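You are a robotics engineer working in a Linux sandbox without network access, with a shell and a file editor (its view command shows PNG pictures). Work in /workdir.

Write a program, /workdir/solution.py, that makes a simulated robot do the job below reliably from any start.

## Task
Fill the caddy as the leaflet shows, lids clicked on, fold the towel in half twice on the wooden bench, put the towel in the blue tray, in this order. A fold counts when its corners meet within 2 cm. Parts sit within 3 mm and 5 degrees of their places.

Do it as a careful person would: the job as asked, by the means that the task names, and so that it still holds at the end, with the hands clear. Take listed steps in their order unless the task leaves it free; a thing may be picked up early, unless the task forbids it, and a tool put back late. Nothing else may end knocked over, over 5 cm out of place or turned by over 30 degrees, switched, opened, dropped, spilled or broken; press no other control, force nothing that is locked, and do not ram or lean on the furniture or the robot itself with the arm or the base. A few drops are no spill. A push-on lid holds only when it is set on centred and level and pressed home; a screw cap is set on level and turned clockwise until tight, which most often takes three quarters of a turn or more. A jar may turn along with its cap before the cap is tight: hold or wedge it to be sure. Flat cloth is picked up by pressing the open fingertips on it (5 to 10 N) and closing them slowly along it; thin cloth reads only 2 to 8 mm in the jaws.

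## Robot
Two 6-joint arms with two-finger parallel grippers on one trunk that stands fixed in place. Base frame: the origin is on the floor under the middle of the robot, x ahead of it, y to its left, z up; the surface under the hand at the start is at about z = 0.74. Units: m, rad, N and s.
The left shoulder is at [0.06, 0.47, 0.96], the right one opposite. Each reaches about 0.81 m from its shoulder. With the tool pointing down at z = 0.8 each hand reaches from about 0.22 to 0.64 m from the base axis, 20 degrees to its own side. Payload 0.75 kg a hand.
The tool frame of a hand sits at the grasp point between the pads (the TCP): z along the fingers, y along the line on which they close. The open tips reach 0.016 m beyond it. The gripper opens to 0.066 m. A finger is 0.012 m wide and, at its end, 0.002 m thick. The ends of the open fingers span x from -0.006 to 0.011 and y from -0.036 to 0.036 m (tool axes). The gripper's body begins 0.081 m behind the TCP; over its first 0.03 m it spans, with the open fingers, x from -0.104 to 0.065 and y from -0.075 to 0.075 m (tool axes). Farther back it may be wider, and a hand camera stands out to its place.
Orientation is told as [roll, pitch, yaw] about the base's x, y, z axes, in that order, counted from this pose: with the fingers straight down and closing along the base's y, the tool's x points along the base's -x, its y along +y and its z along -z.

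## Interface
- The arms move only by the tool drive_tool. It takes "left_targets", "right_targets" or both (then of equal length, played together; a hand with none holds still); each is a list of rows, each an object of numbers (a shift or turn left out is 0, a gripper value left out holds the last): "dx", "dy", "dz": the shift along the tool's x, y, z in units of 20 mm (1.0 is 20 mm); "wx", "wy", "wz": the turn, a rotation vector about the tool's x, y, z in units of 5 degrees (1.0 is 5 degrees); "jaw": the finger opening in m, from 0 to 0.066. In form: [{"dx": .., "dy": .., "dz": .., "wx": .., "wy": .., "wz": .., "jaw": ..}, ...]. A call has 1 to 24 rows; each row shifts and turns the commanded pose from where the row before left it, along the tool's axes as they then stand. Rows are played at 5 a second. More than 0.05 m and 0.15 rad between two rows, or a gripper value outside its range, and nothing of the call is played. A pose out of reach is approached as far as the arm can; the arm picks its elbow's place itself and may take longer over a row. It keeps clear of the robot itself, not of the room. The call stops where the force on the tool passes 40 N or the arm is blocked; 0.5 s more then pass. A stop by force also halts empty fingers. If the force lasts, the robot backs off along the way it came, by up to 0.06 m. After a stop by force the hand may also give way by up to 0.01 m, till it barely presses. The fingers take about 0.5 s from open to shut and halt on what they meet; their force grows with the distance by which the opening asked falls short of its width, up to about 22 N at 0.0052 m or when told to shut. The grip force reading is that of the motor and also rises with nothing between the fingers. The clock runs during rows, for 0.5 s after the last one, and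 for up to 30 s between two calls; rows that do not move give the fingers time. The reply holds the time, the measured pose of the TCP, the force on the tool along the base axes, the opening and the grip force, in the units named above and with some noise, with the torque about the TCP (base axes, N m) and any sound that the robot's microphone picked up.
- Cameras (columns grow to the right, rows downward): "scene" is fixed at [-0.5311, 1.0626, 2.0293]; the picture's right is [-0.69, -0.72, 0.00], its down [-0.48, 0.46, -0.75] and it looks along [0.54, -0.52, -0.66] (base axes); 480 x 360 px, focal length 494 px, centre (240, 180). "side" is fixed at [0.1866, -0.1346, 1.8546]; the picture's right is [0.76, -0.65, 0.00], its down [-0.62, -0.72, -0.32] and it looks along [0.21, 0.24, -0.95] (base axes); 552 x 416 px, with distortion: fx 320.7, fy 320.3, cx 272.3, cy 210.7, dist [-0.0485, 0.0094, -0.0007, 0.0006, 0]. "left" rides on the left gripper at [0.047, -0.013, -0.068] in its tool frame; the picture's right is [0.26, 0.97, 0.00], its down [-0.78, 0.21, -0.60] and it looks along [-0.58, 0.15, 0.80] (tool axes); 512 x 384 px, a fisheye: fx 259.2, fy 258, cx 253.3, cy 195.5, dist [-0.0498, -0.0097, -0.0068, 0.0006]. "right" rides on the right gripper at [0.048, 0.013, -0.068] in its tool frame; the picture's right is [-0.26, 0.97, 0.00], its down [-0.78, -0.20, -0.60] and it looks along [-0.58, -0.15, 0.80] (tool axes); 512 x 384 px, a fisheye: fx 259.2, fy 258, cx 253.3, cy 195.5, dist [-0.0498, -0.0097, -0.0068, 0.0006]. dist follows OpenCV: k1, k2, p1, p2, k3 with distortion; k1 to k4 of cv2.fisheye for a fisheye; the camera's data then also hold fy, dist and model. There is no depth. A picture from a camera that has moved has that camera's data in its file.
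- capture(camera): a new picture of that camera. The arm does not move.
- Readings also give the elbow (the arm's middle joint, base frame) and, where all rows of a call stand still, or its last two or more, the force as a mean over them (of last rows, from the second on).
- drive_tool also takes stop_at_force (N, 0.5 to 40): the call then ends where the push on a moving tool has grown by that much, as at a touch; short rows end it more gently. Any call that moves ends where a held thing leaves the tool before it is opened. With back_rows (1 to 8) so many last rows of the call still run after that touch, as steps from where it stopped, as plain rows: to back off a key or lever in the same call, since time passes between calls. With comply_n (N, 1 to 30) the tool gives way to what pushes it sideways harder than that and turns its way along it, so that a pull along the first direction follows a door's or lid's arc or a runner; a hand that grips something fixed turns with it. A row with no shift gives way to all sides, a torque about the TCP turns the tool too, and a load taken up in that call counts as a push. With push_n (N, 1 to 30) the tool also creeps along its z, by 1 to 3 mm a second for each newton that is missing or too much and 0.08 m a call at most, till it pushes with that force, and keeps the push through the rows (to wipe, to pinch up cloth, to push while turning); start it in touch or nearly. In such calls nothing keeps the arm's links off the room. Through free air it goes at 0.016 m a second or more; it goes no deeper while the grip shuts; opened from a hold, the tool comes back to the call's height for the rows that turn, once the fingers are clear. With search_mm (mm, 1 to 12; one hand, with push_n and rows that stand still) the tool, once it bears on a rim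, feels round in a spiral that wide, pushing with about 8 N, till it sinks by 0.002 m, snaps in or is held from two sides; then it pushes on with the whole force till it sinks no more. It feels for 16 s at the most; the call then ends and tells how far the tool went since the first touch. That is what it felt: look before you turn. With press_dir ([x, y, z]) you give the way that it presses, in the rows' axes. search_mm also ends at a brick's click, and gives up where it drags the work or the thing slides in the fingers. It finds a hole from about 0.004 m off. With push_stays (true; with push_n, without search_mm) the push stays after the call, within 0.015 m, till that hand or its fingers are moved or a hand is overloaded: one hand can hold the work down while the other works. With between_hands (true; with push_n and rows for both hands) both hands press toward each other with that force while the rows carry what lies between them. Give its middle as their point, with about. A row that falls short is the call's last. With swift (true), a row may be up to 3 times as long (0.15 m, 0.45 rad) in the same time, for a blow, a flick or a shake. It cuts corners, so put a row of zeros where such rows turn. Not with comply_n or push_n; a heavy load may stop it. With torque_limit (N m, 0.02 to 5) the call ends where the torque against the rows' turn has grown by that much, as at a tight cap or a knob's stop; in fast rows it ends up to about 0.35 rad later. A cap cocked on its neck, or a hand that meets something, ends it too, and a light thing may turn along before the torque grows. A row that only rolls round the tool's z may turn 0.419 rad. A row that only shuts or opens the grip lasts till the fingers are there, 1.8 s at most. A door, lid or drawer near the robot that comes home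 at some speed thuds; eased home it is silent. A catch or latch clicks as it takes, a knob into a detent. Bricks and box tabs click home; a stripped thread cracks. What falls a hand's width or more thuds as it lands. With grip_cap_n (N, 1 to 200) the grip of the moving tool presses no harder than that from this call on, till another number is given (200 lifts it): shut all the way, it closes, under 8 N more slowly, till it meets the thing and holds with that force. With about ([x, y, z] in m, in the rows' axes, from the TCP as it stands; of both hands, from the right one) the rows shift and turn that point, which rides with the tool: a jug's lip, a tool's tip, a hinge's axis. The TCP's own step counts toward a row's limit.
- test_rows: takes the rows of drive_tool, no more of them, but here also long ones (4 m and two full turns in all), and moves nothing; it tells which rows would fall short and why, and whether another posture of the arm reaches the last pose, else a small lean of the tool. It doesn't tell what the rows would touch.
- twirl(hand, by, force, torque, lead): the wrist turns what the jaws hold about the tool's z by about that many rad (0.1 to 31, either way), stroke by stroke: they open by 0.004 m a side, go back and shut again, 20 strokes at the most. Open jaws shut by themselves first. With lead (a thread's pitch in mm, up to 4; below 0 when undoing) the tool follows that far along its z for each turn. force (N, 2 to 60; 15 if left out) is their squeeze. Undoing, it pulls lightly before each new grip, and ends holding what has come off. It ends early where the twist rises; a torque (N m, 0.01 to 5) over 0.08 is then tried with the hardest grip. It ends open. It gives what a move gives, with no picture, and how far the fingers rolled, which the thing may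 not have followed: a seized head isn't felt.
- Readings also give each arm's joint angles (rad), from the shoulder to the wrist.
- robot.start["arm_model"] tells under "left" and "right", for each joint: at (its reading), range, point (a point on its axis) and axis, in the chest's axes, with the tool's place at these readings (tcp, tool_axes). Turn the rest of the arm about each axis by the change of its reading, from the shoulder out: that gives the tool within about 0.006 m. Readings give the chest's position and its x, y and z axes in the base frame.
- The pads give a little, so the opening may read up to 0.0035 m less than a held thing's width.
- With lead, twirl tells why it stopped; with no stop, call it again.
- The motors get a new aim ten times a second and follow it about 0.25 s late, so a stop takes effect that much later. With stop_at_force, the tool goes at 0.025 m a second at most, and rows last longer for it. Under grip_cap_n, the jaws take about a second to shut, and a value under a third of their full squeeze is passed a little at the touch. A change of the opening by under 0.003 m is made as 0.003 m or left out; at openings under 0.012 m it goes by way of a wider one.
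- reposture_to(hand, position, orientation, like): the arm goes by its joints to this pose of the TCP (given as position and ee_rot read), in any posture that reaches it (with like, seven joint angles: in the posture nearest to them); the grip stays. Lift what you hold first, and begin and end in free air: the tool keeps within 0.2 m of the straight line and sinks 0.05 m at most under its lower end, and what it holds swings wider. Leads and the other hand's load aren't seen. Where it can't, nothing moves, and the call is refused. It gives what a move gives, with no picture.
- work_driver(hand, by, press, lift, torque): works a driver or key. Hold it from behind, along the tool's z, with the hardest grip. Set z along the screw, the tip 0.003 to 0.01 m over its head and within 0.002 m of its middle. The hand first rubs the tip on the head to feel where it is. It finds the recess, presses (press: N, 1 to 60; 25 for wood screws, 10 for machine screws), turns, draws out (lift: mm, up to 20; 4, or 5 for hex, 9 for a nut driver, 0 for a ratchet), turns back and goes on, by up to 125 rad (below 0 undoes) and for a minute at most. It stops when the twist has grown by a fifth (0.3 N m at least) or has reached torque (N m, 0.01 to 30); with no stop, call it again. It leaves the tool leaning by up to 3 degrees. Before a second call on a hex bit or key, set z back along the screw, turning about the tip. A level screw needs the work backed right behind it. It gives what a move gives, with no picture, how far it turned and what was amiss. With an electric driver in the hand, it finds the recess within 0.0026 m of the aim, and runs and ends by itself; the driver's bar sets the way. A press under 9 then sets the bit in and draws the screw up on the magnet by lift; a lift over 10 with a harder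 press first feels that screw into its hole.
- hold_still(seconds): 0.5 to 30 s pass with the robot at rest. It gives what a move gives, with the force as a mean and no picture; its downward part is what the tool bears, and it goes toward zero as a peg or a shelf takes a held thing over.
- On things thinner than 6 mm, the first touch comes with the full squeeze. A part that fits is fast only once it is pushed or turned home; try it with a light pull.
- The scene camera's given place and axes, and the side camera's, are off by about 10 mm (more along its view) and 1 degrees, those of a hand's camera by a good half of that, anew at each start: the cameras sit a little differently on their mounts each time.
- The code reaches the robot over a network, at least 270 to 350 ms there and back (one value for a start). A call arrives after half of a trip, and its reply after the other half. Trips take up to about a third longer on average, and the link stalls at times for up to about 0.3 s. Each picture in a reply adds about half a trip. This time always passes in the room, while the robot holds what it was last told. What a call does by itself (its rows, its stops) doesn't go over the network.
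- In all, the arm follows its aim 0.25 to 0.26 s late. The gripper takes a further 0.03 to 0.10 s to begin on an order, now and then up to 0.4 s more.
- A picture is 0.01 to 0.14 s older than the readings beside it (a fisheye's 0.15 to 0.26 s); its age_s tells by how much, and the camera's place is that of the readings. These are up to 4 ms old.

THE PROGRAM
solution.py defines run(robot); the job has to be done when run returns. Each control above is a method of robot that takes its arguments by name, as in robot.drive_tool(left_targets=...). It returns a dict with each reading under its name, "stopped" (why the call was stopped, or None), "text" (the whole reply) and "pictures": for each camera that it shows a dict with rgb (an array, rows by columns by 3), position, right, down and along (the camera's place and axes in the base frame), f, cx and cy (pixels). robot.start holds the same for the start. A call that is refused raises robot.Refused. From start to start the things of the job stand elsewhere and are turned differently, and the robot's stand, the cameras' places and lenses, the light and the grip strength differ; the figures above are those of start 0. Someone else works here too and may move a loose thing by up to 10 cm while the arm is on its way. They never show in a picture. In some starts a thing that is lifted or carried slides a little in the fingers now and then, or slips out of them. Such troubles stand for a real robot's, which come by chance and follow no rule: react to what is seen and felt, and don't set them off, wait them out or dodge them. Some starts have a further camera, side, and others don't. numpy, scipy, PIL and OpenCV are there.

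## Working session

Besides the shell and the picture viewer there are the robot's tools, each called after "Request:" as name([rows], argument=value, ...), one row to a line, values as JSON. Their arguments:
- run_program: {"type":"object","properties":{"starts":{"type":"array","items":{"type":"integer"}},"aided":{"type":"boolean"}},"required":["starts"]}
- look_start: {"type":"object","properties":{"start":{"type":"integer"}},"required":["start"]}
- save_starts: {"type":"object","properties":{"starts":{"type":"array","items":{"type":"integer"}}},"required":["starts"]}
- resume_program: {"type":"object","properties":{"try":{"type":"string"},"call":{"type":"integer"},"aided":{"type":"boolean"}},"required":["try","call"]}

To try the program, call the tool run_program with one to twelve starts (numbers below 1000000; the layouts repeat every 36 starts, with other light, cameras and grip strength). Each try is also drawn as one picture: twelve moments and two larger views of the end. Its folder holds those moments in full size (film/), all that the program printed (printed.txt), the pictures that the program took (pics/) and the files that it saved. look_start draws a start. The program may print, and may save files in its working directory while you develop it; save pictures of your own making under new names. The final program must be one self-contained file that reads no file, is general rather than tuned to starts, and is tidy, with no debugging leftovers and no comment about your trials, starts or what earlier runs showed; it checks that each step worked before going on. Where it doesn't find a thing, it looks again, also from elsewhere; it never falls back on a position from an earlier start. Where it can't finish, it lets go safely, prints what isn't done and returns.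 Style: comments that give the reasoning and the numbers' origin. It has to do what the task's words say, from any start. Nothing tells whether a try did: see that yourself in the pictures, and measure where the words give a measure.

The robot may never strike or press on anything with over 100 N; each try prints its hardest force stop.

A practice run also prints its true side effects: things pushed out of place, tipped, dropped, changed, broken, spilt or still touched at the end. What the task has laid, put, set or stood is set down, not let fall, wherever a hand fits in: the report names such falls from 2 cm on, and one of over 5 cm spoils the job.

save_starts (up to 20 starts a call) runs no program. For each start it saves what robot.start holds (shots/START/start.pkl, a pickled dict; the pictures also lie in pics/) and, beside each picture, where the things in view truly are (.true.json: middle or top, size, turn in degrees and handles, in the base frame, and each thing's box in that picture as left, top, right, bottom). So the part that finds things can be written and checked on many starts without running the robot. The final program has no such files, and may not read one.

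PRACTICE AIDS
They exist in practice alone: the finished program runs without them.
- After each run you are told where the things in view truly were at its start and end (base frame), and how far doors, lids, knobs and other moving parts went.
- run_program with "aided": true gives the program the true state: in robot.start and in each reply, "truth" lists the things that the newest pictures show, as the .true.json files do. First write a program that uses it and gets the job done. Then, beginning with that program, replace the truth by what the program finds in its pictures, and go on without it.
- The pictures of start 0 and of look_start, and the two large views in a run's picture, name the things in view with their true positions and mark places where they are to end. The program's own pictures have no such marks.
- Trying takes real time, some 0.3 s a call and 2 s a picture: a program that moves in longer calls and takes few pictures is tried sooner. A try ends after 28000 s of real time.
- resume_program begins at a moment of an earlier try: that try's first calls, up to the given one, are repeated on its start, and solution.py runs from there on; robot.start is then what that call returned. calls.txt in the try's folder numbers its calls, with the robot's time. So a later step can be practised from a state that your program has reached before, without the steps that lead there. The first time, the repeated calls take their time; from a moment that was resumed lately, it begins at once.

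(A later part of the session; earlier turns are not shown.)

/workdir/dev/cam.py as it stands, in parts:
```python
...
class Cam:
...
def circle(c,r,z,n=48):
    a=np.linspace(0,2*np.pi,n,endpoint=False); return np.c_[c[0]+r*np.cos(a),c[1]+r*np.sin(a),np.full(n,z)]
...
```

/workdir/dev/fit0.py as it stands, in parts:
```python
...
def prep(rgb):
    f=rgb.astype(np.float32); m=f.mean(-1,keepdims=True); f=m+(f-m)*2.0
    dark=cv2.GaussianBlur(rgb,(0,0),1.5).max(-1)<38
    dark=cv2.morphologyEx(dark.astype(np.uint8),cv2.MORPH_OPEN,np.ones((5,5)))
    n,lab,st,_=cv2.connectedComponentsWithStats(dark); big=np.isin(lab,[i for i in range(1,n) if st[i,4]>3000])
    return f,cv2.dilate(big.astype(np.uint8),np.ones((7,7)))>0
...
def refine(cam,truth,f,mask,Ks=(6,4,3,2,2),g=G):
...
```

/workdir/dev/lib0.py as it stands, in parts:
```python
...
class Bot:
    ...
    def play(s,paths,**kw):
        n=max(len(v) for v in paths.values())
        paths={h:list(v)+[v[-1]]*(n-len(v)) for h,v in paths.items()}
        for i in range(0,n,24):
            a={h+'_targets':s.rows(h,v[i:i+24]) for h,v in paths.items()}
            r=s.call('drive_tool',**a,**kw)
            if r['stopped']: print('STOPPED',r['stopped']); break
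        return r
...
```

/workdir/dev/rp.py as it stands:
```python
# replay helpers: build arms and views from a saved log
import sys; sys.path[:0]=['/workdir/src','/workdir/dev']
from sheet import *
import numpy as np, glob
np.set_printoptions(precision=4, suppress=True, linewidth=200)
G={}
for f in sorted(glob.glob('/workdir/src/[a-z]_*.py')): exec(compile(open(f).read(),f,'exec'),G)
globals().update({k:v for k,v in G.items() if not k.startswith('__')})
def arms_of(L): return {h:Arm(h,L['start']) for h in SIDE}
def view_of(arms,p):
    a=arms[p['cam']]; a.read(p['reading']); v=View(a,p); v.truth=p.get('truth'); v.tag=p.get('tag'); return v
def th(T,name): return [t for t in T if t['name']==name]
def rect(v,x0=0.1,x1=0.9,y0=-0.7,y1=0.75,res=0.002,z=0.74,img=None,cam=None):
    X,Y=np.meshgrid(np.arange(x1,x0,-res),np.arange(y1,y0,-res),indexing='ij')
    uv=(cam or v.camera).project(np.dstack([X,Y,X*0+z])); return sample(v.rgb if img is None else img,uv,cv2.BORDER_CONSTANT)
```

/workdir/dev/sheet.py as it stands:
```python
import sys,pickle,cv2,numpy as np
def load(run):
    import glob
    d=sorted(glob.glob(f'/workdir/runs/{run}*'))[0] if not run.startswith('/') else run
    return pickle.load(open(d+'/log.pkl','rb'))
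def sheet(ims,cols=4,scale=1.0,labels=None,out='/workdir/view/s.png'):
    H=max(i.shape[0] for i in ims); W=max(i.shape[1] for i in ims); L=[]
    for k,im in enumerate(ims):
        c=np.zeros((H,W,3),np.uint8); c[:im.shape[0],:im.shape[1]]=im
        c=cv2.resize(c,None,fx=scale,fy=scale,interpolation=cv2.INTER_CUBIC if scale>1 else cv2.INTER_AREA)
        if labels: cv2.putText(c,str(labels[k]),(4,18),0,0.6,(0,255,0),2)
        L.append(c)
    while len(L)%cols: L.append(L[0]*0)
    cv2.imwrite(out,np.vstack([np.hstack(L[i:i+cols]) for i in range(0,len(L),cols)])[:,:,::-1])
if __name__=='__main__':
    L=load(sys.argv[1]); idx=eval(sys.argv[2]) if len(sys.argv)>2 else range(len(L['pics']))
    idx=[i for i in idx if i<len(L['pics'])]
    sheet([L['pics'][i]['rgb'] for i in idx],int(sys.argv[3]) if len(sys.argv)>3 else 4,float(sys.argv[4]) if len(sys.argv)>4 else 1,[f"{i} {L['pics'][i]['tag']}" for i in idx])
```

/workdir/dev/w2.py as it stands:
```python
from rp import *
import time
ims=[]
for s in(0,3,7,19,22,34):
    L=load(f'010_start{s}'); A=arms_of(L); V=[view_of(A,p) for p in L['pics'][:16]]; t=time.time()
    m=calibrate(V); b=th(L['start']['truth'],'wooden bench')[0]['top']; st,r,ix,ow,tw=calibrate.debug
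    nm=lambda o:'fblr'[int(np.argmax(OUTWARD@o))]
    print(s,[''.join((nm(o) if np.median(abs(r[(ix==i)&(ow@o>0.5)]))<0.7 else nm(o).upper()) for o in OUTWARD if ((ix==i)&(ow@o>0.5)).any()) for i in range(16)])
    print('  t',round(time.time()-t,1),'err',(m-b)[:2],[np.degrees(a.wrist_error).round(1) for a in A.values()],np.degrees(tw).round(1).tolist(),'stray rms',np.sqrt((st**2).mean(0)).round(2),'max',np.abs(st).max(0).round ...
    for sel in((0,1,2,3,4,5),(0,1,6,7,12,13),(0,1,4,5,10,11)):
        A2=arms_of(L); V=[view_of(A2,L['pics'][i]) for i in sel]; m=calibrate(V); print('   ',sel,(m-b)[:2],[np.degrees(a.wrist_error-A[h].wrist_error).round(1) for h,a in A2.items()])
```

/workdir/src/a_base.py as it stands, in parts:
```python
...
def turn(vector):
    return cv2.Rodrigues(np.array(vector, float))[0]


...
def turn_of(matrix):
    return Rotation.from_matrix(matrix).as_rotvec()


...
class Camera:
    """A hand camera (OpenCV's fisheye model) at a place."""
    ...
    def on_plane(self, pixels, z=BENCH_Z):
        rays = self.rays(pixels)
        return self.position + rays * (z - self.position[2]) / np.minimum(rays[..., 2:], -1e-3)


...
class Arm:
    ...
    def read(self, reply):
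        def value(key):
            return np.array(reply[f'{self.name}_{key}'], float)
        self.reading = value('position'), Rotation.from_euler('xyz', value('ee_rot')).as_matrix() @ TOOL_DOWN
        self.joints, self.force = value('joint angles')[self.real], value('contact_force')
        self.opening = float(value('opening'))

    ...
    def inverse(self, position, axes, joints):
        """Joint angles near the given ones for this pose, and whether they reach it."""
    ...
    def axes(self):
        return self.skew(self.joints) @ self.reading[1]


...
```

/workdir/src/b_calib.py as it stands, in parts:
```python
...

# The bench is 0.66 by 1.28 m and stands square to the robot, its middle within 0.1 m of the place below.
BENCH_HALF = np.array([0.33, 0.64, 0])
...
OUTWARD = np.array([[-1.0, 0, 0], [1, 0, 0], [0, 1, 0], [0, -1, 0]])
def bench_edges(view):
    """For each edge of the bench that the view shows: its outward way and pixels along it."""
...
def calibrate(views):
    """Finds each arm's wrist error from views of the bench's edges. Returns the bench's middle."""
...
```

View /workdir/view/s.png

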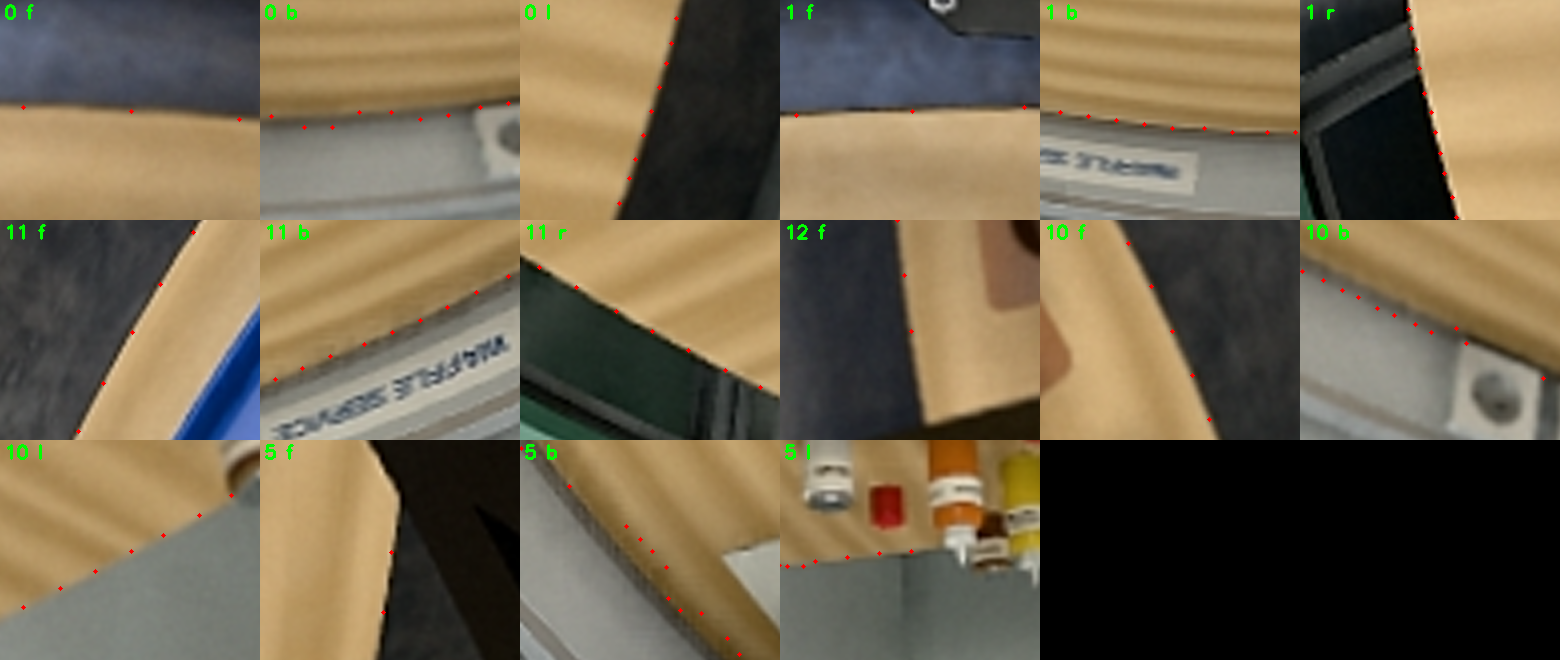

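```bash
cd /workdir; sed -i 's/^OUTWARD = .*/OUTWARD = np.array([[-1.0, 0, 0], [0, 1, 0], [0, -1, 0]])    # its back edge lies in shadow/' src/b_calib.py; sed -i "s/'fblr'/'flr'/" dev/w2.py; python3 dev/w2.py; cat > dev/w4.py <<'E'
from rp import *
import fit0, cam as C
for s in(0,7,19,22,34):
    L=load(f'010_start{s}'); A=arms_of(L); V=[view_of(A,p) for p in L['pics'][:16]]; calibrate(V); b=np.array(th(L['start']['truth'],'wooden bench')[0]['top'])
    for i in(0,2,6,10,14):
        v=V[i]; p=L['pics'][i]; T=[t for t in L['start']['truth'] if t['name']!='wooden bench']; f,mask=fit0.prep(p['rgb'])
        c,good,n,med=fit0.refine(C.Cam(p,v.camera.axes,v.camera.position),T,f,v.hidden); cc=Camera(p,c.p,c.R)
        print(s,i,good,n,'dp',((c.p-v.camera.position)*1000).round(1),'dR',np.degrees(turn_of(c.R@v.camera.axes.T)).round(1),[('flr'[int(np.argmax(OUTWARD@o))],round(1000*np.median((cc.on_plane(px)-b)@o-BENCH_HALF@abs(o)),1)) for o,px in bench_edges(v)])
E
python3 dev/w4.py | sed 's/np.float64//g'
```

```text
0 ['fl', 'fr', 'fr', 'flr', 'fr', 'f', 'fl', 'fr', 'fl', 'fr', 'fl', 'fr', 'fr', 'f', 'fl', 'fr']
  t 2.6 err [-0.0098 -0.0071] [array([ 2.7, -1. ,  2.5]), array([-0.7,  1.5, -1.1])] [[0.2, 0.1, -0.1], [0.0, -0.5, -0.1]] stray rms [0.5  0.17 0.21 0.33 0.15 0.22] max [1.5 0.4 0.5 0.7 0.5 0.6]
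    (0, 1, 2, 3, 4, 5) [-0.0102 -0.0087] [array([-0.1, -0.1, -0.1]), array([-0.1,  0. , -0.1])]
    (0, 1, 6, 7, 12, 13) [-0.0105 -0.0022] [array([-0.1,  0.1, -0.1]), array([ 0.5, -0.2,  0.2])]
    (0, 1, 4, 5, 10, 11) [-0.0097 -0.0044] [array([-0. ,  0. , -0.1]), array([ 0. , -0.1, -0.1])]
3 ['fl', 'fr', 'fr', 'f', 'fr', 'Fl', 'fl', 'fr', 'Fl', 'fr', 'fl', 'fr', 'fr', 'Fl', 'fl', 'r']
  t 3.3 err [ 0.0015 -0.0023] [array([ 0.9,  0.5, -1.2]), array([ 0.9, -1.7,  3.7])] [[0.1, -0.1, 0.1], [0.1, -0.0, -0.0]] stray rms [0.48 0.24 0.56 0.27 0.16 0.24] max [1.1 0.6 1.3 0.6 0.5 0.5]
    (0, 1, 2, 3, 4, 5) [0.0036 0.001 ] [array([-0.3, -0.1, -0.4]), array([ 0.1, -0.5,  0.1])]
    (0, 1, 6, 7, 12, 13) [0.0013 0.    ] [array([-0., -0., -0.]), array([ 0.1, -0.1, -0.3])]
    (0, 1, 4, 5, 10, 11) [ 0.0036 -0.0134] [array([ 0.4, -0.5, -0.4]), array([-0.5,  0.2,  0. ])]
7 ['fl', 'fr', 'fr', 'fl', 'fr', 'fl', 'fl', 'fr', 'fl', 'fr', 'fl', 'fr', 'f', 'fl', 'fl', 'fr']
  t 2.8 err [-0.0089 -0.0016] [array([ 2.8,  1.7, -0. ]), array([ 2.6, -2. ,  1.3])] [[0.5, -0.2, 0.0], [-0.3, 0.5, 0.0]] stray rms [0.54 0.18 0.17 0.23 0.17 0.16] max [1.2 0.4 0.3 0.5 0.5 0.4]
    (0, 1, 2, 3, 4, 5) [-0.0093 -0.0038] [array([-0.,  0., -0.]), array([-0.2,  0.1, -0. ])]
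    (0, 1, 6, 7, 12, 13) [-0.0089  0.0002] [array([0.2, 0. , 0.1]), array([ 0.1,  0. , -0.1])]
    (0, 1, 4, 5, 10, 11) [-0.0091 -0.0045] [array([ 0.1, -0.1,  0. ]), array([ 0. ,  0.1, -0. ])]
19 ['fl', 'fr', 'fr', 'fr', 'f', 'f', 'fl', 'fr', 'fl', 'fr', 'fl', 'fr', 'f', 'f', 'fl', 'fr']
  t 2.7 err [-0.015 -0.002] [array([-2.4,  0.4, -1.6]), array([-7.4,  2.4, -1.9])] [[0.3, 0.3, 0.1], [-0.3, -0.3, -0.1]] stray rms [0.37 0.3  0.25 0.5  0.09 0.14] max [0.9 0.7 0.6 1.1 0.2 0.3]
    (0, 1, 2, 3, 4, 5) [-0.0159 -0.0001] [array([-0.3,  0.3, -0.1]), array([0.3, 0.2, 0.2])]
    (0, 1, 6, 7, 12, 13) [-0.0155 -0.0007] [array([0.1, 0.1, 0. ]), array([0.1, 0.1, 0. ])]
    (0, 1, 4, 5, 10, 11) [-0.0148 -0.0011] [array([0.4, 0.1, 0.2]), array([0.4, 0. , 0.2])]
22 ['fl', 'fr', 'flr', 'fl', 'f', 'fl', 'fl', 'fr', 'fl', 'fr', 'fl', 'fr', 'f', 'fl', 'fl', 'fr']
  t 3.2 err [-0.0109  0.0065] [array([-4.6,  0.1,  0.5]), array([ 3.4,  1.3, -0.6])] [[-0.0, -0.5, 0.0], [-0.2, 0.3, -0.2]] stray rms [0.43 0.31 0.18 0.41 0.18 0.33] max [1.3 0.5 0.4 0.8 0.5 1.2]
    (0, 1, 2, 3, 4, 5) [-0.0108  0.0122] [array([-0.3,  0.2, -0.2]), array([-0.1, -0.3, -0.1])]
    (0, 1, 6, 7, 12, 13) [-0.0109 -0.0018] [array([ 0.4, -0.4, -0. ]), array([-0.3,  0.3, -0.1])]
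    (0, 1, 4, 5, 10, 11) [-0.0109  0.0023] [array([ 0.2, -0.1,  0. ]), array([-0.1,  0.1, -0.1])]
34 ['fl', 'fr', 'flr', 'fl', 'f', 'f', 'fl', 'fr', 'fl', 'fr', 'fl', 'fr', 'f', 'fl', 'fl', 'fr']
  t 2.7 err [-0.0108  0.0055] [array([-3.8, -2. ,  1.7]), array([-0.4, -1.2,  0.5])] [[0.0, -0.0, -0.0], [-0.2, 0.1, -0.1]] stray rms [0.46 0.34 0.23 0.2  0.19 0.34] max [1.2 0.8 0.5 0.5 0.5 1.3]
    (0, 1, 2, 3, 4, 5) [-0.0106  0.0125] [array([-0.4,  0.2, -0.1]), array([-0.3, -0.2, -0.1])]
    (0, 1, 6, 7, 12, 13) [-0.0107 -0.0017] [array([ 0.3, -0.4, -0. ]), array([-0.3,  0.1, -0.2])]
    (0, 1, 4, 5, 10, 11) [-0.0108  0.0011] [array([0.4, 0. , 0.1]), array([ 0.1,  0.3, -0. ])]
0 0 182 280 dp [-3.  -4.6  2.7] dR [ 1.3 -0.3  0. ] [('f', (10.0)), ('l', (14.5))]
0 2 124 201 dp [-2.2 -1.9  1. ] dR [ 0.3 -0.5 -0.1] [('f', (9.0)), ('r', (9.9))]
0 6 239 344 dp [ 0.1 -0.6  2.2] dR [ 0.9 -0.  -0.3] [('f', (9.9)), ('l', (3.8))]
0 10 215 334 dp [1.  0.  3.8] dR [ 0.6  0.1 -0.1] [('f', (11.1)), ('l', (8.5))]
0 14 204 340 dp [-2.4  2.   4.7] dR [ 0.3 -0.2 -0.2] [('f', (10.7)), ('l', (6.3))]
7 0 181 260 dp [ 2.7 11.   8.3] dR [-0.6  0.5  0.2] [('f', (9.9)), ('l', (7.9))]
7 2 196 291 dp [1.7 6.8 0.3] dR [-0.5  0.2  0. ] [('f', (9.9)), ('r', (19.9))]
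7 6 202 337 dp [-0.7  4.8 -0.3] dR [ 0.3 -0.1 -0.1] [('f', (8.3)), ('l', (6.9))]
7 10 204 327 dp [-1.2  5.3  2.4] dR [ 0.3 -0.1 -0.1] [('f', (9.8)), ('l', (11.1))]
7 14 195 313 dp [-1.9 10.4  1.8] dR [-0.3 -0.2 -0.1] [('f', (9.1)), ('l', (7.0))]
19 0 233 297 dp [ 5.4 -1.5 -2.7] dR [ 1.1  0.1 -0.1] [('f', (9.2)), ('l', (11.5))]
19 2 175 258 dp [9.5 0.6 4.4] dR [-0.1  0.7  0.1] [('f', (12.9)), ('r', (9.0))]
19 6 232 291 dp [ 2.5 -2.3  0.1] dR [ 1.4 -0.4 -0.1] [('f', (9.2)), ('l', (12.8))]
19 10 251 354 dp [ 3.   0.2 -1.4] dR [ 0.7  0.  -0.4] [('f', (10.2)), ('l', (9.1))]
19 14 234 302 dp [ 2.8 -3.3 -2.4] dR [ 1.3 -0.2 -0.1] [('f', (8.9)), ('l', (12.5))]
22 0 225 334 dp [8.1 3.1 2.5] dR [-0.   0.9  0.2] [('f', (10.3)), ('l', (9.5))]
22 2 191 298 dp [ 0.9  6.1 -0.5] dR [-0.9 -0.3  0.1] [('f', (10.1)), ('l', (7.0)), ('r', (44.8))]
22 6 225 333 dp [6.8 6.  2.3] dR [-0.4  0.9 -0. ] [('f', (10.0)), ('l', (7.1))]
22 10 251 375 dp [ 1.3 -1.3  0.5] dR [0.3 0.  0.1] [('f', (10.6)), ('l', (12.6))]
22 14 235 350 dp [7.6 2.9 2.3] dR [-0.1  0.9  0.2] [('f', (10.0)), ('l', (9.0))]
34 0 211 317 dp [ 0.6 -3.1  1.4] dR [ 0.3 -0.   0.2] [('f', (9.8)), ('l', (9.6))]
34 2 189 294 dp [-2.4 -4.4 -0.3] dR [ 0.3 -0.8 -0. ] [('f', (9.0)), ('l', (13.2)), ('r', (4.6))]
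34 6 243 352 dp [ 2.8 -0.7  3.4] dR [ 0.4  0.1 -0. ] [('f', (9.5)), ('l', (10.3))]
34 10 246 356 dp [-1.2 -5.3  0.2] dR [ 0.6 -0.3 -0.3] [('f', (9.9)), ('l', (11.4))]
34 14 235 353 dp [ 4.7 -3.7  3.8] dR [0.3 0.5 0. ] [('f', (9.6)), ('l', (8.6))]
```

```bash
cd /workdir; sed -i 's/BENCH_HALF = .*/BENCH_HALF = np.array([0.34, 0.65, 0])/; s/The bench is 0.66 by 1.28 m/The bench top measures 0.68 by 1.30 m/' src/b_calib.py; python3 dev/w2.py | grep -v "^[0-9]" | sed 's/array//g' | cut -c1-170; python3 dev/w4.py | sed 's/np.float64//g' | cut -d'[' -f1-3 | paste - - 
```

```text
  t 2.6 err [0.0011 0.0007] [([ 2.3, -0.6,  2.3]), ([-0.7,  1.5, -1.2])] [[-0.2, -0.1, -0.1], [0.1, -0.5, -0.1]] stray rms [0.2  0.16 0.16 0.4  0.06 0.16] max [0.5 0.3 0.
    (0, 1, 2, 3, 4, 5) [0.0001 0.0034] [([0.1, 0. , 0. ]), ([ 0.2, -0.1,  0. ])]
    (0, 1, 6, 7, 12, 13) [0.0005 0.0008] [([-0.1,  0. ,  0.1]), ([ 0.1, -0. ,  0.1])]
    (0, 1, 4, 5, 10, 11) [ 0.0009 -0.0037] [([ 0.2, -0.2,  0. ]), ([-0.5,  0.1, -0.2])]
  t 3.0 err [ 0.0137 -0.0048] [([ 1. ,  0.6, -1.3]), ([ 0.6, -1.4,  3.5])] [[-0.2, -0.1, -0.1], [0.4, -0.2, 0.0]] stray rms [0.21 0.52 0.77 0.59 0.08 0.24] max [0.4 1.7 1
    (0, 1, 2, 3, 4, 5) [ 0.0135 -0.0008] [([-0.3,  0. , -0.3]), ([ 0.4, -0.4,  0.3])]
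    (0, 1, 6, 7, 12, 13) [0.0127 0.0016] [([-0.6,  0.1,  0. ]), ([ 0.3, -0.2, -0.3])]
    (0, 1, 4, 5, 10, 11) [ 0.0132 -0.0119] [([ 0. , -0.3, -0.3]), ([-0.2,  0.2,  0.2])]
  t 2.9 err [ 0.0016 -0.0019] [([ 2.6,  2. , -0.1]), ([ 2.5, -1.7,  1.3])] [[0.3, -0.3, 0.0], [-0.0, 0.4, 0.1]] stray rms [0.16 0.21 0.15 0.24 0.04 0.07] max [0.3 0.5 0.3
    (0, 1, 2, 3, 4, 5) [ 0.0005 -0.0045] [([0.3, 0. , 0.1]), ([0. , 0.1, 0.1])]
    (0, 1, 6, 7, 12, 13) [0.0016 0.0002] [([-0.1,  0. ,  0.1]), ([0.1, 0. , 0. ])]
    (0, 1, 4, 5, 10, 11) [ 0.0013 -0.0044] [([ 0. , -0.2,  0. ]), ([-0.,  0., -0.])]
  t 2.7 err [-0.0039  0.0008] [([-2.8,  0.6, -1.8]), ([-7.9,  2.5, -2. ])] [[0.0, 0.2, 0.1], [-0.1, -0.3, -0.1]] stray rms [0.39 0.27 0.16 0.5  0.13 0.16] max [1.  0.6 0.
    (0, 1, 2, 3, 4, 5) [-0.0051  0.0053] [([-0. ,  0.3,  0. ]), ([0.5, 0.2, 0.2])]
    (0, 1, 6, 7, 12, 13) [-0.0045  0.0024] [([-0. ,  0.2,  0. ]), ([0.2, 0.2, 0.1])]
    (0, 1, 4, 5, 10, 11) [-0.0041  0.0019] [([0.2, 0.1, 0.1]), ([0.4, 0. , 0.2])]
  t 3.1 err [0.0001 0.0016] [([-4.8,  0.1,  0.4]), ([ 3. ,  1.7, -0.6])] [[-0.2, -0.5, 0.0], [0.2, 0.1, -0.1]] stray rms [0.21 0.27 0.15 0.42 0.06 0.14] max [0.4 0.6 0.3 
    (0, 1, 2, 3, 4, 5) [0.0001 0.0013] [([ 0. , -0.1, -0.1]), ([ 0. , -0.2,  0. ])]
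    (0, 1, 6, 7, 12, 13) [-0.0005 -0.0012] [([ 0.2, -0.1, -0. ]), ([-0.2,  0.1,  0. ])]
    (0, 1, 4, 5, 10, 11) [-0.0001  0.0047] [([-0.3,  0.1, -0.1]), ([ 0.2, -0.2, -0. ])]
  t 3.4 err [-0.0004 -0.0002] [([-3.9, -1.9,  1.7]), ([-0.8, -0.7,  0.5])] [[-0.1, -0.1, -0.1], [0.2, -0.1, -0.0]] stray rms [0.19 0.23 0.14 0.15 0.06 0.08] max [0.5 0.6 
    (0, 1, 2, 3, 4, 5) [-0.0001  0.0009] [([-0.1,  0. , -0. ]), ([-0.1, -0.1, -0. ])]
    (0, 1, 6, 7, 12, 13) [-0.0005 -0.0009] [([-0.1, -0. , -0.1]), ([-0., -0., -0.])]
    (0, 1, 4, 5, 10, 11) [-0.0006  0.0008] [([0. , 0.2, 0. ]), ([ 0. ,  0.1, -0. ])]
0 0 176 280 dp [-3.5 -4.5  1.1] dR [ 0.4 -0.3  0.1] 	0 2 119 201 dp [-3.1 -3.4  0. ] dR [ 0.4 -0.4 -0. ] 
0 6 233 344 dp [0.4 0.3 2. ] dR [-0.5  0.4 -0.1] 	0 10 201 334 dp [1.7 0.7 4.7] dR [-0.5  0.3  0.3] 
0 14 207 340 dp [-2.   2.5  4.6] dR [-0.7  0.1  0. ] 	7 0 174 260 dp [ 2.  11.8  8.3] dR [-1.3  0.5  0.1] 
7 2 191 291 dp [1.4 6.5 0.1] dR [-0.4  0.3  0.1] 	7 6 220 337 dp [-1.2  5.7 -0.8] dR [-0.6 -0.  -0.1] 
7 10 211 327 dp [-0.2  5.4  2.5] dR [-0.3  0.1  0.2] 	7 14 194 313 dp [-1.  11.6  2.4] dR [-1.2 -0.   0. ] 
19 0 231 297 dp [ 5.4 -0.5 -2.4] dR [0.3 0.3 0. ] 	19 2 173 258 dp [8.6 0.4 3.9] dR [-0.   0.8  0.1] 
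19 6 225 292 dp [ 2.8 -0.6 -0.3] dR [ 0.2 -0.1  0. ] 	19 10 256 354 dp [ 3.6  0.3 -1. ] dR [ 0.   0.2 -0. ] 
19 14 242 302 dp [ 3.2 -2.2 -2.1] dR [ 0.4  0.  -0. ] 	22 0 218 335 dp [7.3 2.5 1.8] dR [-0.2  0.9  0.2] 
22 2 192 300 dp [ 0.8  6.5 -0.1] dR [-1.   0.1  0.1] 	22 6 226 333 dp [6.2 6.7 1.8] dR [-0.9  0.9  0. ] 
22 10 247 374 dp [ 2.1 -2.3 -0.8] dR [0.3 0.3 0.2] 	22 14 236 350 dp [8.2 2.7 2.3] dR [-0.4  1.1  0.2] 
34 0 223 317 dp [ 0.7 -3.   1.3] dR [0.1 0.1 0.2] 	34 2 184 293 dp [-2.2 -5.8 -0.5] dR [ 0.6 -0.5 -0.1] 
34 6 241 350 dp [3.3 2.7 2.6] dR [-0.6  0.3 -0. ] 	34 10 255 356 dp [-1.1 -5.3  0.2] dR [ 0.3 -0.2 -0.1] 
34 14 236 353 dp [ 2.2 -4.3  2.4] dR [0.1 0.1 0. ] 	
```

```bash
cd /workdir; cat > dev/w3.py <<'E'
from rp import *
L=load('010_start3'); A=arms_of(L); ims=[]
for i in(0,1,5,8,13,15):
    v=view_of(A,L['pics'][i]); im=(255*(v.rgb/255)**0.7).astype(np.uint8); E=list(bench_edges(v))
    for o,px in E:
        for p in px: cv2.circle(im,tuple(np.round(p).astype(int)),1,(255,0,0),-1)
    ims.append(im)
sheet(ims,3)
E
python3 dev/w3.py
```

```text
(no output)
```

View /workdir/view/s.png

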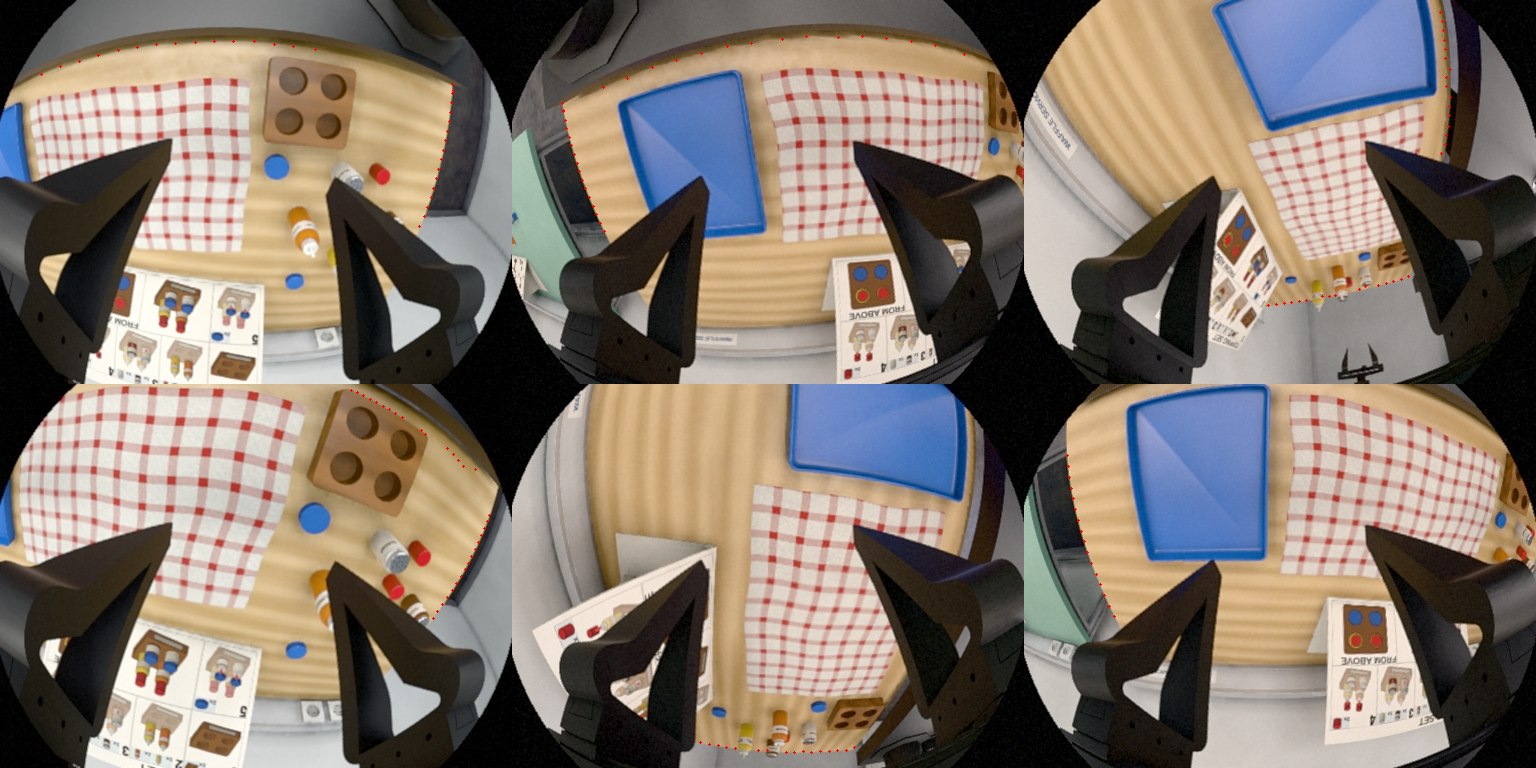

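```bash
cd /workdir; cat > dev/h1.py <<'E'
from rp import *
for s in(0,3,7,19,22,34):
    L=load(f'010_start{s}'); A=arms_of(L)
    for h,a in A.items():
        a.read(L['start']); p,R=a.reading; q=a.joints; O=[];Dr=[];Q=[]; play=np.zeros(6); hh=np.radians([.3,.45,.47,.1,.1,.3])
        for c in L['log']:
            if c['name']!='drive_tool': continue
            for r in c['kw'][h+'_targets']:
                p=p+R@np.array([r['dx'],r['dy'],r['dz']])*0.02; R=R@turn(np.array([r['wx'],r['wy'],r['wz']])*5*DEG); q1,_=a.inverse(p,R,q); play=np.clip(play+(q1-q)/hh,-1,1); q=q1
            a.read(c['reply']); qm,_=a.inverse(*a.reading,a.joints); O.append(np.degrees(q-qm)); Dr.append(play.copy()); Q.append(np.degrees(qm-a.joints))
        O=np.array(O);Dr=np.array(Dr); out=[]
        for j in range(6):
            X=np.c_[Dr[:,j],np.ones(len(O))]; w=np.linalg.lstsq(X,O[:,j],rcond=None)[0]; out.append(f'{w[0]:5.2f} {w[1]:5.2f} ±{np.std(O[:,j]-X@w):.2f}')
        print(s,h[0],' | '.join(out))
E
python3 dev/h1.py
```

```text
0 l  0.17  0.07 ±0.15 |  0.23 -0.29 ±0.20 |  0.27  0.05 ±0.36 |  0.17  0.30 ±0.18 |  0.21 -0.22 ±0.20 |  0.32 -0.10 ±0.12
0 r  0.29  0.54 ±0.24 |  0.34  0.17 ±0.22 |  0.29 -0.50 ±0.32 |  0.12 -0.79 ±0.26 |  0.08  0.34 ±0.13 |  0.39  0.57 ±0.29
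3 l  0.11 -0.00 ±0.09 |  0.38 -0.31 ±0.23 |  0.25 -0.07 ±0.37 |  0.07  0.36 ±0.19 |  0.17 -0.00 ±0.27 |  0.18 -0.15 ±0.14
3 r  0.15  0.36 ±0.20 |  0.41  0.30 ±0.32 |  0.61 -0.60 ±0.30 |  0.12 -0.68 ±0.35 | -0.08  0.36 ±0.10 |  0.28  0.35 ±0.26
7 l  0.14 -0.15 ±0.06 |  0.28 -0.22 ±0.25 |  0.23 -0.03 ±0.32 |  0.10  0.56 ±0.13 | -0.10 -0.16 ±0.26 |  0.24 -0.31 ±0.09
7 r  0.25  0.41 ±0.26 |  0.22  0.35 ±0.16 |  0.35 -0.67 ±0.18 |  0.10 -0.68 ±0.33 |  0.10  0.31 ±0.10 |  0.41  0.47 ±0.41
19 l  0.15 -0.11 ±0.25 |  0.15 -0.24 ±0.18 |  0.23 -0.14 ±0.39 |  0.12  0.50 ±0.22 |  0.14  0.00 ±0.22 |  0.27 -0.19 ±0.36
19 r  0.28  0.50 ±0.16 |  0.28  0.48 ±0.23 |  0.19 -0.75 ±0.20 |  0.27 -0.76 ±0.25 |  0.23  0.43 ±0.22 |  0.37  0.45 ±0.22
22 l  0.26 -0.12 ±0.09 |  0.27 -0.30 ±0.18 |  0.26  0.08 ±0.35 |  0.08  0.41 ±0.18 |  0.13 -0.13 ±0.21 |  0.11 -0.09 ±0.18
22 r  0.12  0.48 ±0.24 |  0.30  0.31 ±0.20 |  0.53 -0.71 ±0.19 |  0.15 -0.78 ±0.25 | -0.09  0.44 ±0.14 |  0.29  0.49 ±0.26
34 l  0.13  0.02 ±0.10 |  0.25 -0.06 ±0.19 |  0.23 -0.19 ±0.23 |  0.09  0.24 ±0.23 |  0.04  0.07 ±0.20 |  0.22 -0.04 ±0.11
34 r  0.19  0.43 ±0.24 |  0.30  0.25 ±0.16 |  0.23 -0.40 ±0.19 | -0.02 -0.62 ±0.24 | -0.07  0.27 ±0.14 |  0.26  0.54 ±0.31
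```

```bash
cd /workdir; cat > dev/h1.py <<'E'
from rp import *
for s in(0,3,7,19):
    L=load(f'010_start{s}'); A=arms_of(L)
    for h,a in A.items():
        a.read(L['start']); p,R=a.reading; q=a.joints; M=[];C=[];Dr=[]; play=np.zeros(6); hh=np.radians([.3,.45,.47,.1,.1,.3]); p0,R0=p,R
        for c in L['log']:
            if c['name']!='drive_tool': continue
            for r in c['kw'][h+'_targets']:
                p=p+R@np.array([r['dx'],r['dy'],r['dz']])*0.02; R=R@turn(np.array([r['wx'],r['wy'],r['wz']])*5*DEG); q1,_=a.inverse(p,R,q); play=np.clip(play+(q1-q)/hh,-1,1); q=q1
            a.read(c['reply']); M.append(a.inverse(*a.reading,a.joints)[0]); C.append((p,R)); Dr.append(play.copy())
        M=np.array(M);Dr=np.array(Dr)
        def res(x):
            T=turn(x[3:6]); return np.r_[(np.array([a.inverse(p0+x[:3]+T@(p-p0),T@R,m)[0] for (p,R),m in zip(C,M)])-M-Dr*x[6:12]-x[12:]).ravel()/DEG,x[12:]/DEG*0.3]
        r=least_squares(res,np.zeros(18),diff_step=None,x_scale=0.01,jac='3-point') if 0 else None
        x=np.zeros(18)
        for it in range(2):
            r0=res(x); J=np.array([(res(x+np.eye(18)[k]*2e-3)-r0)/2e-3 for k in range(18)]).T; x-=np.linalg.lstsq(J,r0,rcond=None)[0]
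        print(s,h[0],'p0',(p0+x[:3]).round(4),'dp',(x[:3]*1000).round(1),'R0 err',np.degrees(turn_of(turn(x[3:6])@R0@TOOL_DOWN.T)).round(1),'read',np.degrees(turn_of(R0@TOOL_DOWN.T)).round(1),'h',np.degrees(x[6:12]).round(2),'sag',np.degrees(x[12:]).round(2),'res',res(x)[:-6].reshape(-1,6).std(0).round(2))
E
python3 dev/h1.py | tr -s ' '
```

```text
0 l p0 [0.3242 0.4084 0.9946] dp [ 0.8 -0.3 4.7] R0 err [-0.3 0.2 -0.1] read [ 0.1 0.8 -0.2] h [0.22 0.28 0.4 0.18 0.15 0.39] sag [-0.02 -0.69 -0.64 0.32 0.21 -0.05] res [0.13 0.15 0.26 0.07 0.21 0.13]
0 r p0 [0.2873 0.024 1.006 ] dp [ 2. 0.8 14.4] R0 err [0.3 0.1 0.1] read [-1.2 0.7 0.4] h [0.3 0.39 0.43 0.09 0.05 0.37] sag [-0.06 -0.72 -0.8 0.19 0.31 0.15] res [0.12 0.19 0.27 0.13 0.07 0.11]
3 l p0 [0.3931 0.4017 1.0407] dp [-1.2 -0.8 2.8] R0 err [-0.4 0.6 0.5] read [ 0.2 1.2 -0.1] h [0.23 0.4 0.48 0.08 0.11 0.29] sag [-0.05 -0.75 -0.28 0.63 -0.11 0.37] res [0.09 0.19 0.26 0.08 0.21 0.12]
3 r p0 [ 0.3503 -0.0081 0.9651] dp [ 0.3 0.1 11.9] R0 err [-0.2 0. 0.3] read [-1.3 0.8 0.5] h [ 0.21 0.4 0.57 0.11 -0.04 0.32] sag [ 0.02 -1.05 -0.16 -0.09 0.06 0.2 ] res [0.1 0.28 0.23 0.17 0.09 0.04]
7 l p0 [0.3923 0.4397 1.112 ] dp [ 0.9 -1.3 -0.1] R0 err [ 0.1 0.4 -0.2] read [ 0. 1. -0.1] h [ 0.15 0.28 0.33 0.12 -0.13 0.28] sag [ 0.07 -0.1 -0.08 0.2 -0.61 -0.15] res [0.07 0.25 0.25 0.09 0.21 0.09]
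7 r p0 [0.2866 0.0028 1.0191] dp [-0.3 -0.3 15.1] R0 err [ 0.2 -0.2 0.5] read [-1.3 0.7 0.4] h [0.24 0.29 0.44 0.07 0.08 0.4 ] sag [-0.06 -0.87 -0.9 0.1 0.29 -0.12] res [0.09 0.11 0.12 0.13 0.05 0.18]
19 l p0 [0.3538 0.4579 1.0153] dp [ 0.7 -0.1 8.1] R0 err [-0.4 0.1 -0.3] read [ 0.1 1. -0.1] h [0.21 0.2 0.33 0.13 0.07 0.36] sag [-0.05 -1.05 -1.06 0.43 0.74 -0.32] res [0.18 0.16 0.22 0.14 0.2 0.26]
19 r p0 [0.3513 0.0042 0.9583] dp [ 0.9 -0.6 4.6] R0 err [-0.5 0.4 0.8] read [-1.1 0.8 0.5] h [0.2 0.35 0.24 0.25 0.21 0.31] sag [ 0.02 0.2 -0.73 -0.43 0.08 -0.31] res [0.09 0.15 0.09 0.1 0.18 0.15]
```

```bash
cd /workdir; cat > dev/h2.py <<'E'
from rp import *
L=load('010_start7'); A=arms_of(L)
def cp(p): return np.array(p['position']),np.array([p['right'],p['down'],p['along']]).T
for h,a in A.items():
    a.read(L['start']); p,R=a.reading; c,C=cp(L['start']['pictures'][h]); m,M=R.T@(c-p),R.T@C
    print(L['start']['pictures'][h]['position'],L['start']['pictures'][h]['right'],a.limits.tolist())
    for pic in L['pics'][:16]:
        if pic['cam']==h:
            a.read(pic['reading']); p,R=a.reading; c,C=cp(pic); print(((c-p-R@m)*1000).round(1),np.degrees(turn_of(C@(R@M).T)).round(2),pic['age_s'],end=' | ')
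    print()
print(L['log'][0]['reply']['text'])
E
python3 dev/h2.py
```

```text
[0.3452 0.4284 1.1812] [-0.2553  0.9669  0.0041] [[-3.05433, 3.05433], [-1.81514, 1.22173], [0.03491, 3.10669], [-3.05433, 3.05433], [-1.8326, 2.19911], [-3.05433, 3.05433]]
[-0.   0.1  0.2] [-0.05 -0.06 -0.07] 0.225 | [0.3 0.2 0.2] [-0.06 -0.09 -0.05] 0.244 | [ 0.4 -0.1  0.2] [-0.16 -0.01 -0.01] 0.217 | [-0.1  0.1 -0. ] [-0.05 -0.03 -0.06] 0.236 | [-0.  -0.3  0.2] [-0.06 -0.06 -0.04] 0.237 | [-0.5  0.1  0.3] [ 0.02 -0.09 -0.03] 0.244 | [0.5 0.1 0.1] [-0.07  0.02 -0.02] 0.247 | [-0.5 -0.2  0.2] [-0.09 -0.08 -0.01] 0.241 | 
[0.2386 0.0163 1.0727] [ 0.2477  0.9685 -0.0253] [[-3.05433, 3.05433], [-1.81514, 1.22173], [0.03491, 3.10669], [-3.05433, 3.05433], [-1.8326, 2.19911], [-3.05433, 3.05433]]
[-0.1  0.3 -0.2] [-0.01  0.08 -0.04] 0.205 | [-0.7  1.   0.3] [-0.01  0.09  0.04] 0.187 | [-1.6  1.1  0.3] [-0.03  0.13 -0.04] 0.207 | [-0.5  0.7  0.1] [-0.01  0.13 -0.05] 0.212 | [0.3 0.1 0. ] [0.03 0.05 0.  ] 0.21 | [ 0.4 -0.6  0.4] [ 0.08  0.01 -0.08] 0.184 | [-2.1  0.4 -0.1] [-0.04  0.09 -0.02] 0.207 | [0.3 0.2 0. ] [ 0.03  0.06 -0.06] 0.204 | 
t: 2.7
left_position: [0.28, 0.2237, 1.0577]
left_ee_rot: [0.014, 0.171, -0.169]
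left_contact_force: [-4.5, 5.0, -3.2]
left_mean force: [-4.38, 4.68, -2.98]
left_ft_torque: [0.11, 0.02, -0.1]
left_opening: 0.0661
left_gripper_force: 0.0
left_joint angles: [0.789, -0.002, 0.0, 1.59, 0.089, 1.7, 0.621]
left_elbow: [0.1019, 0.4279, 1.2599]
right_position: [0.2797, -0.2186, 1.0596]
right_ee_rot: [0.007, 0.171, 0.175]
right_contact_force: [5.9, 6.5, 3.5]
right_mean force: [5.59, 6.51, 2.77]
right_ft_torque: [0.02, -0.09, -0.09]
right_opening: 0.0661
right_gripper_force: 0.0
right_joint angles: [0.791, 0.003, 0.0, 1.58, 0.106, 1.695, 0.621]
right_elbow: [0.102, -0.427, 1.2599]
left joints allow a turn about the tool's z of: [3.665, -2.443]
right joints allow a turn about the tool's z of: [2.443, -3.665]
chest position: [-0.0, -0.0, 0.9601]
chest axes: [[1.0, 0.0, 0.0], [0.0, 1.0, 0.0], [0.0, 0.0, 1.0]]
```

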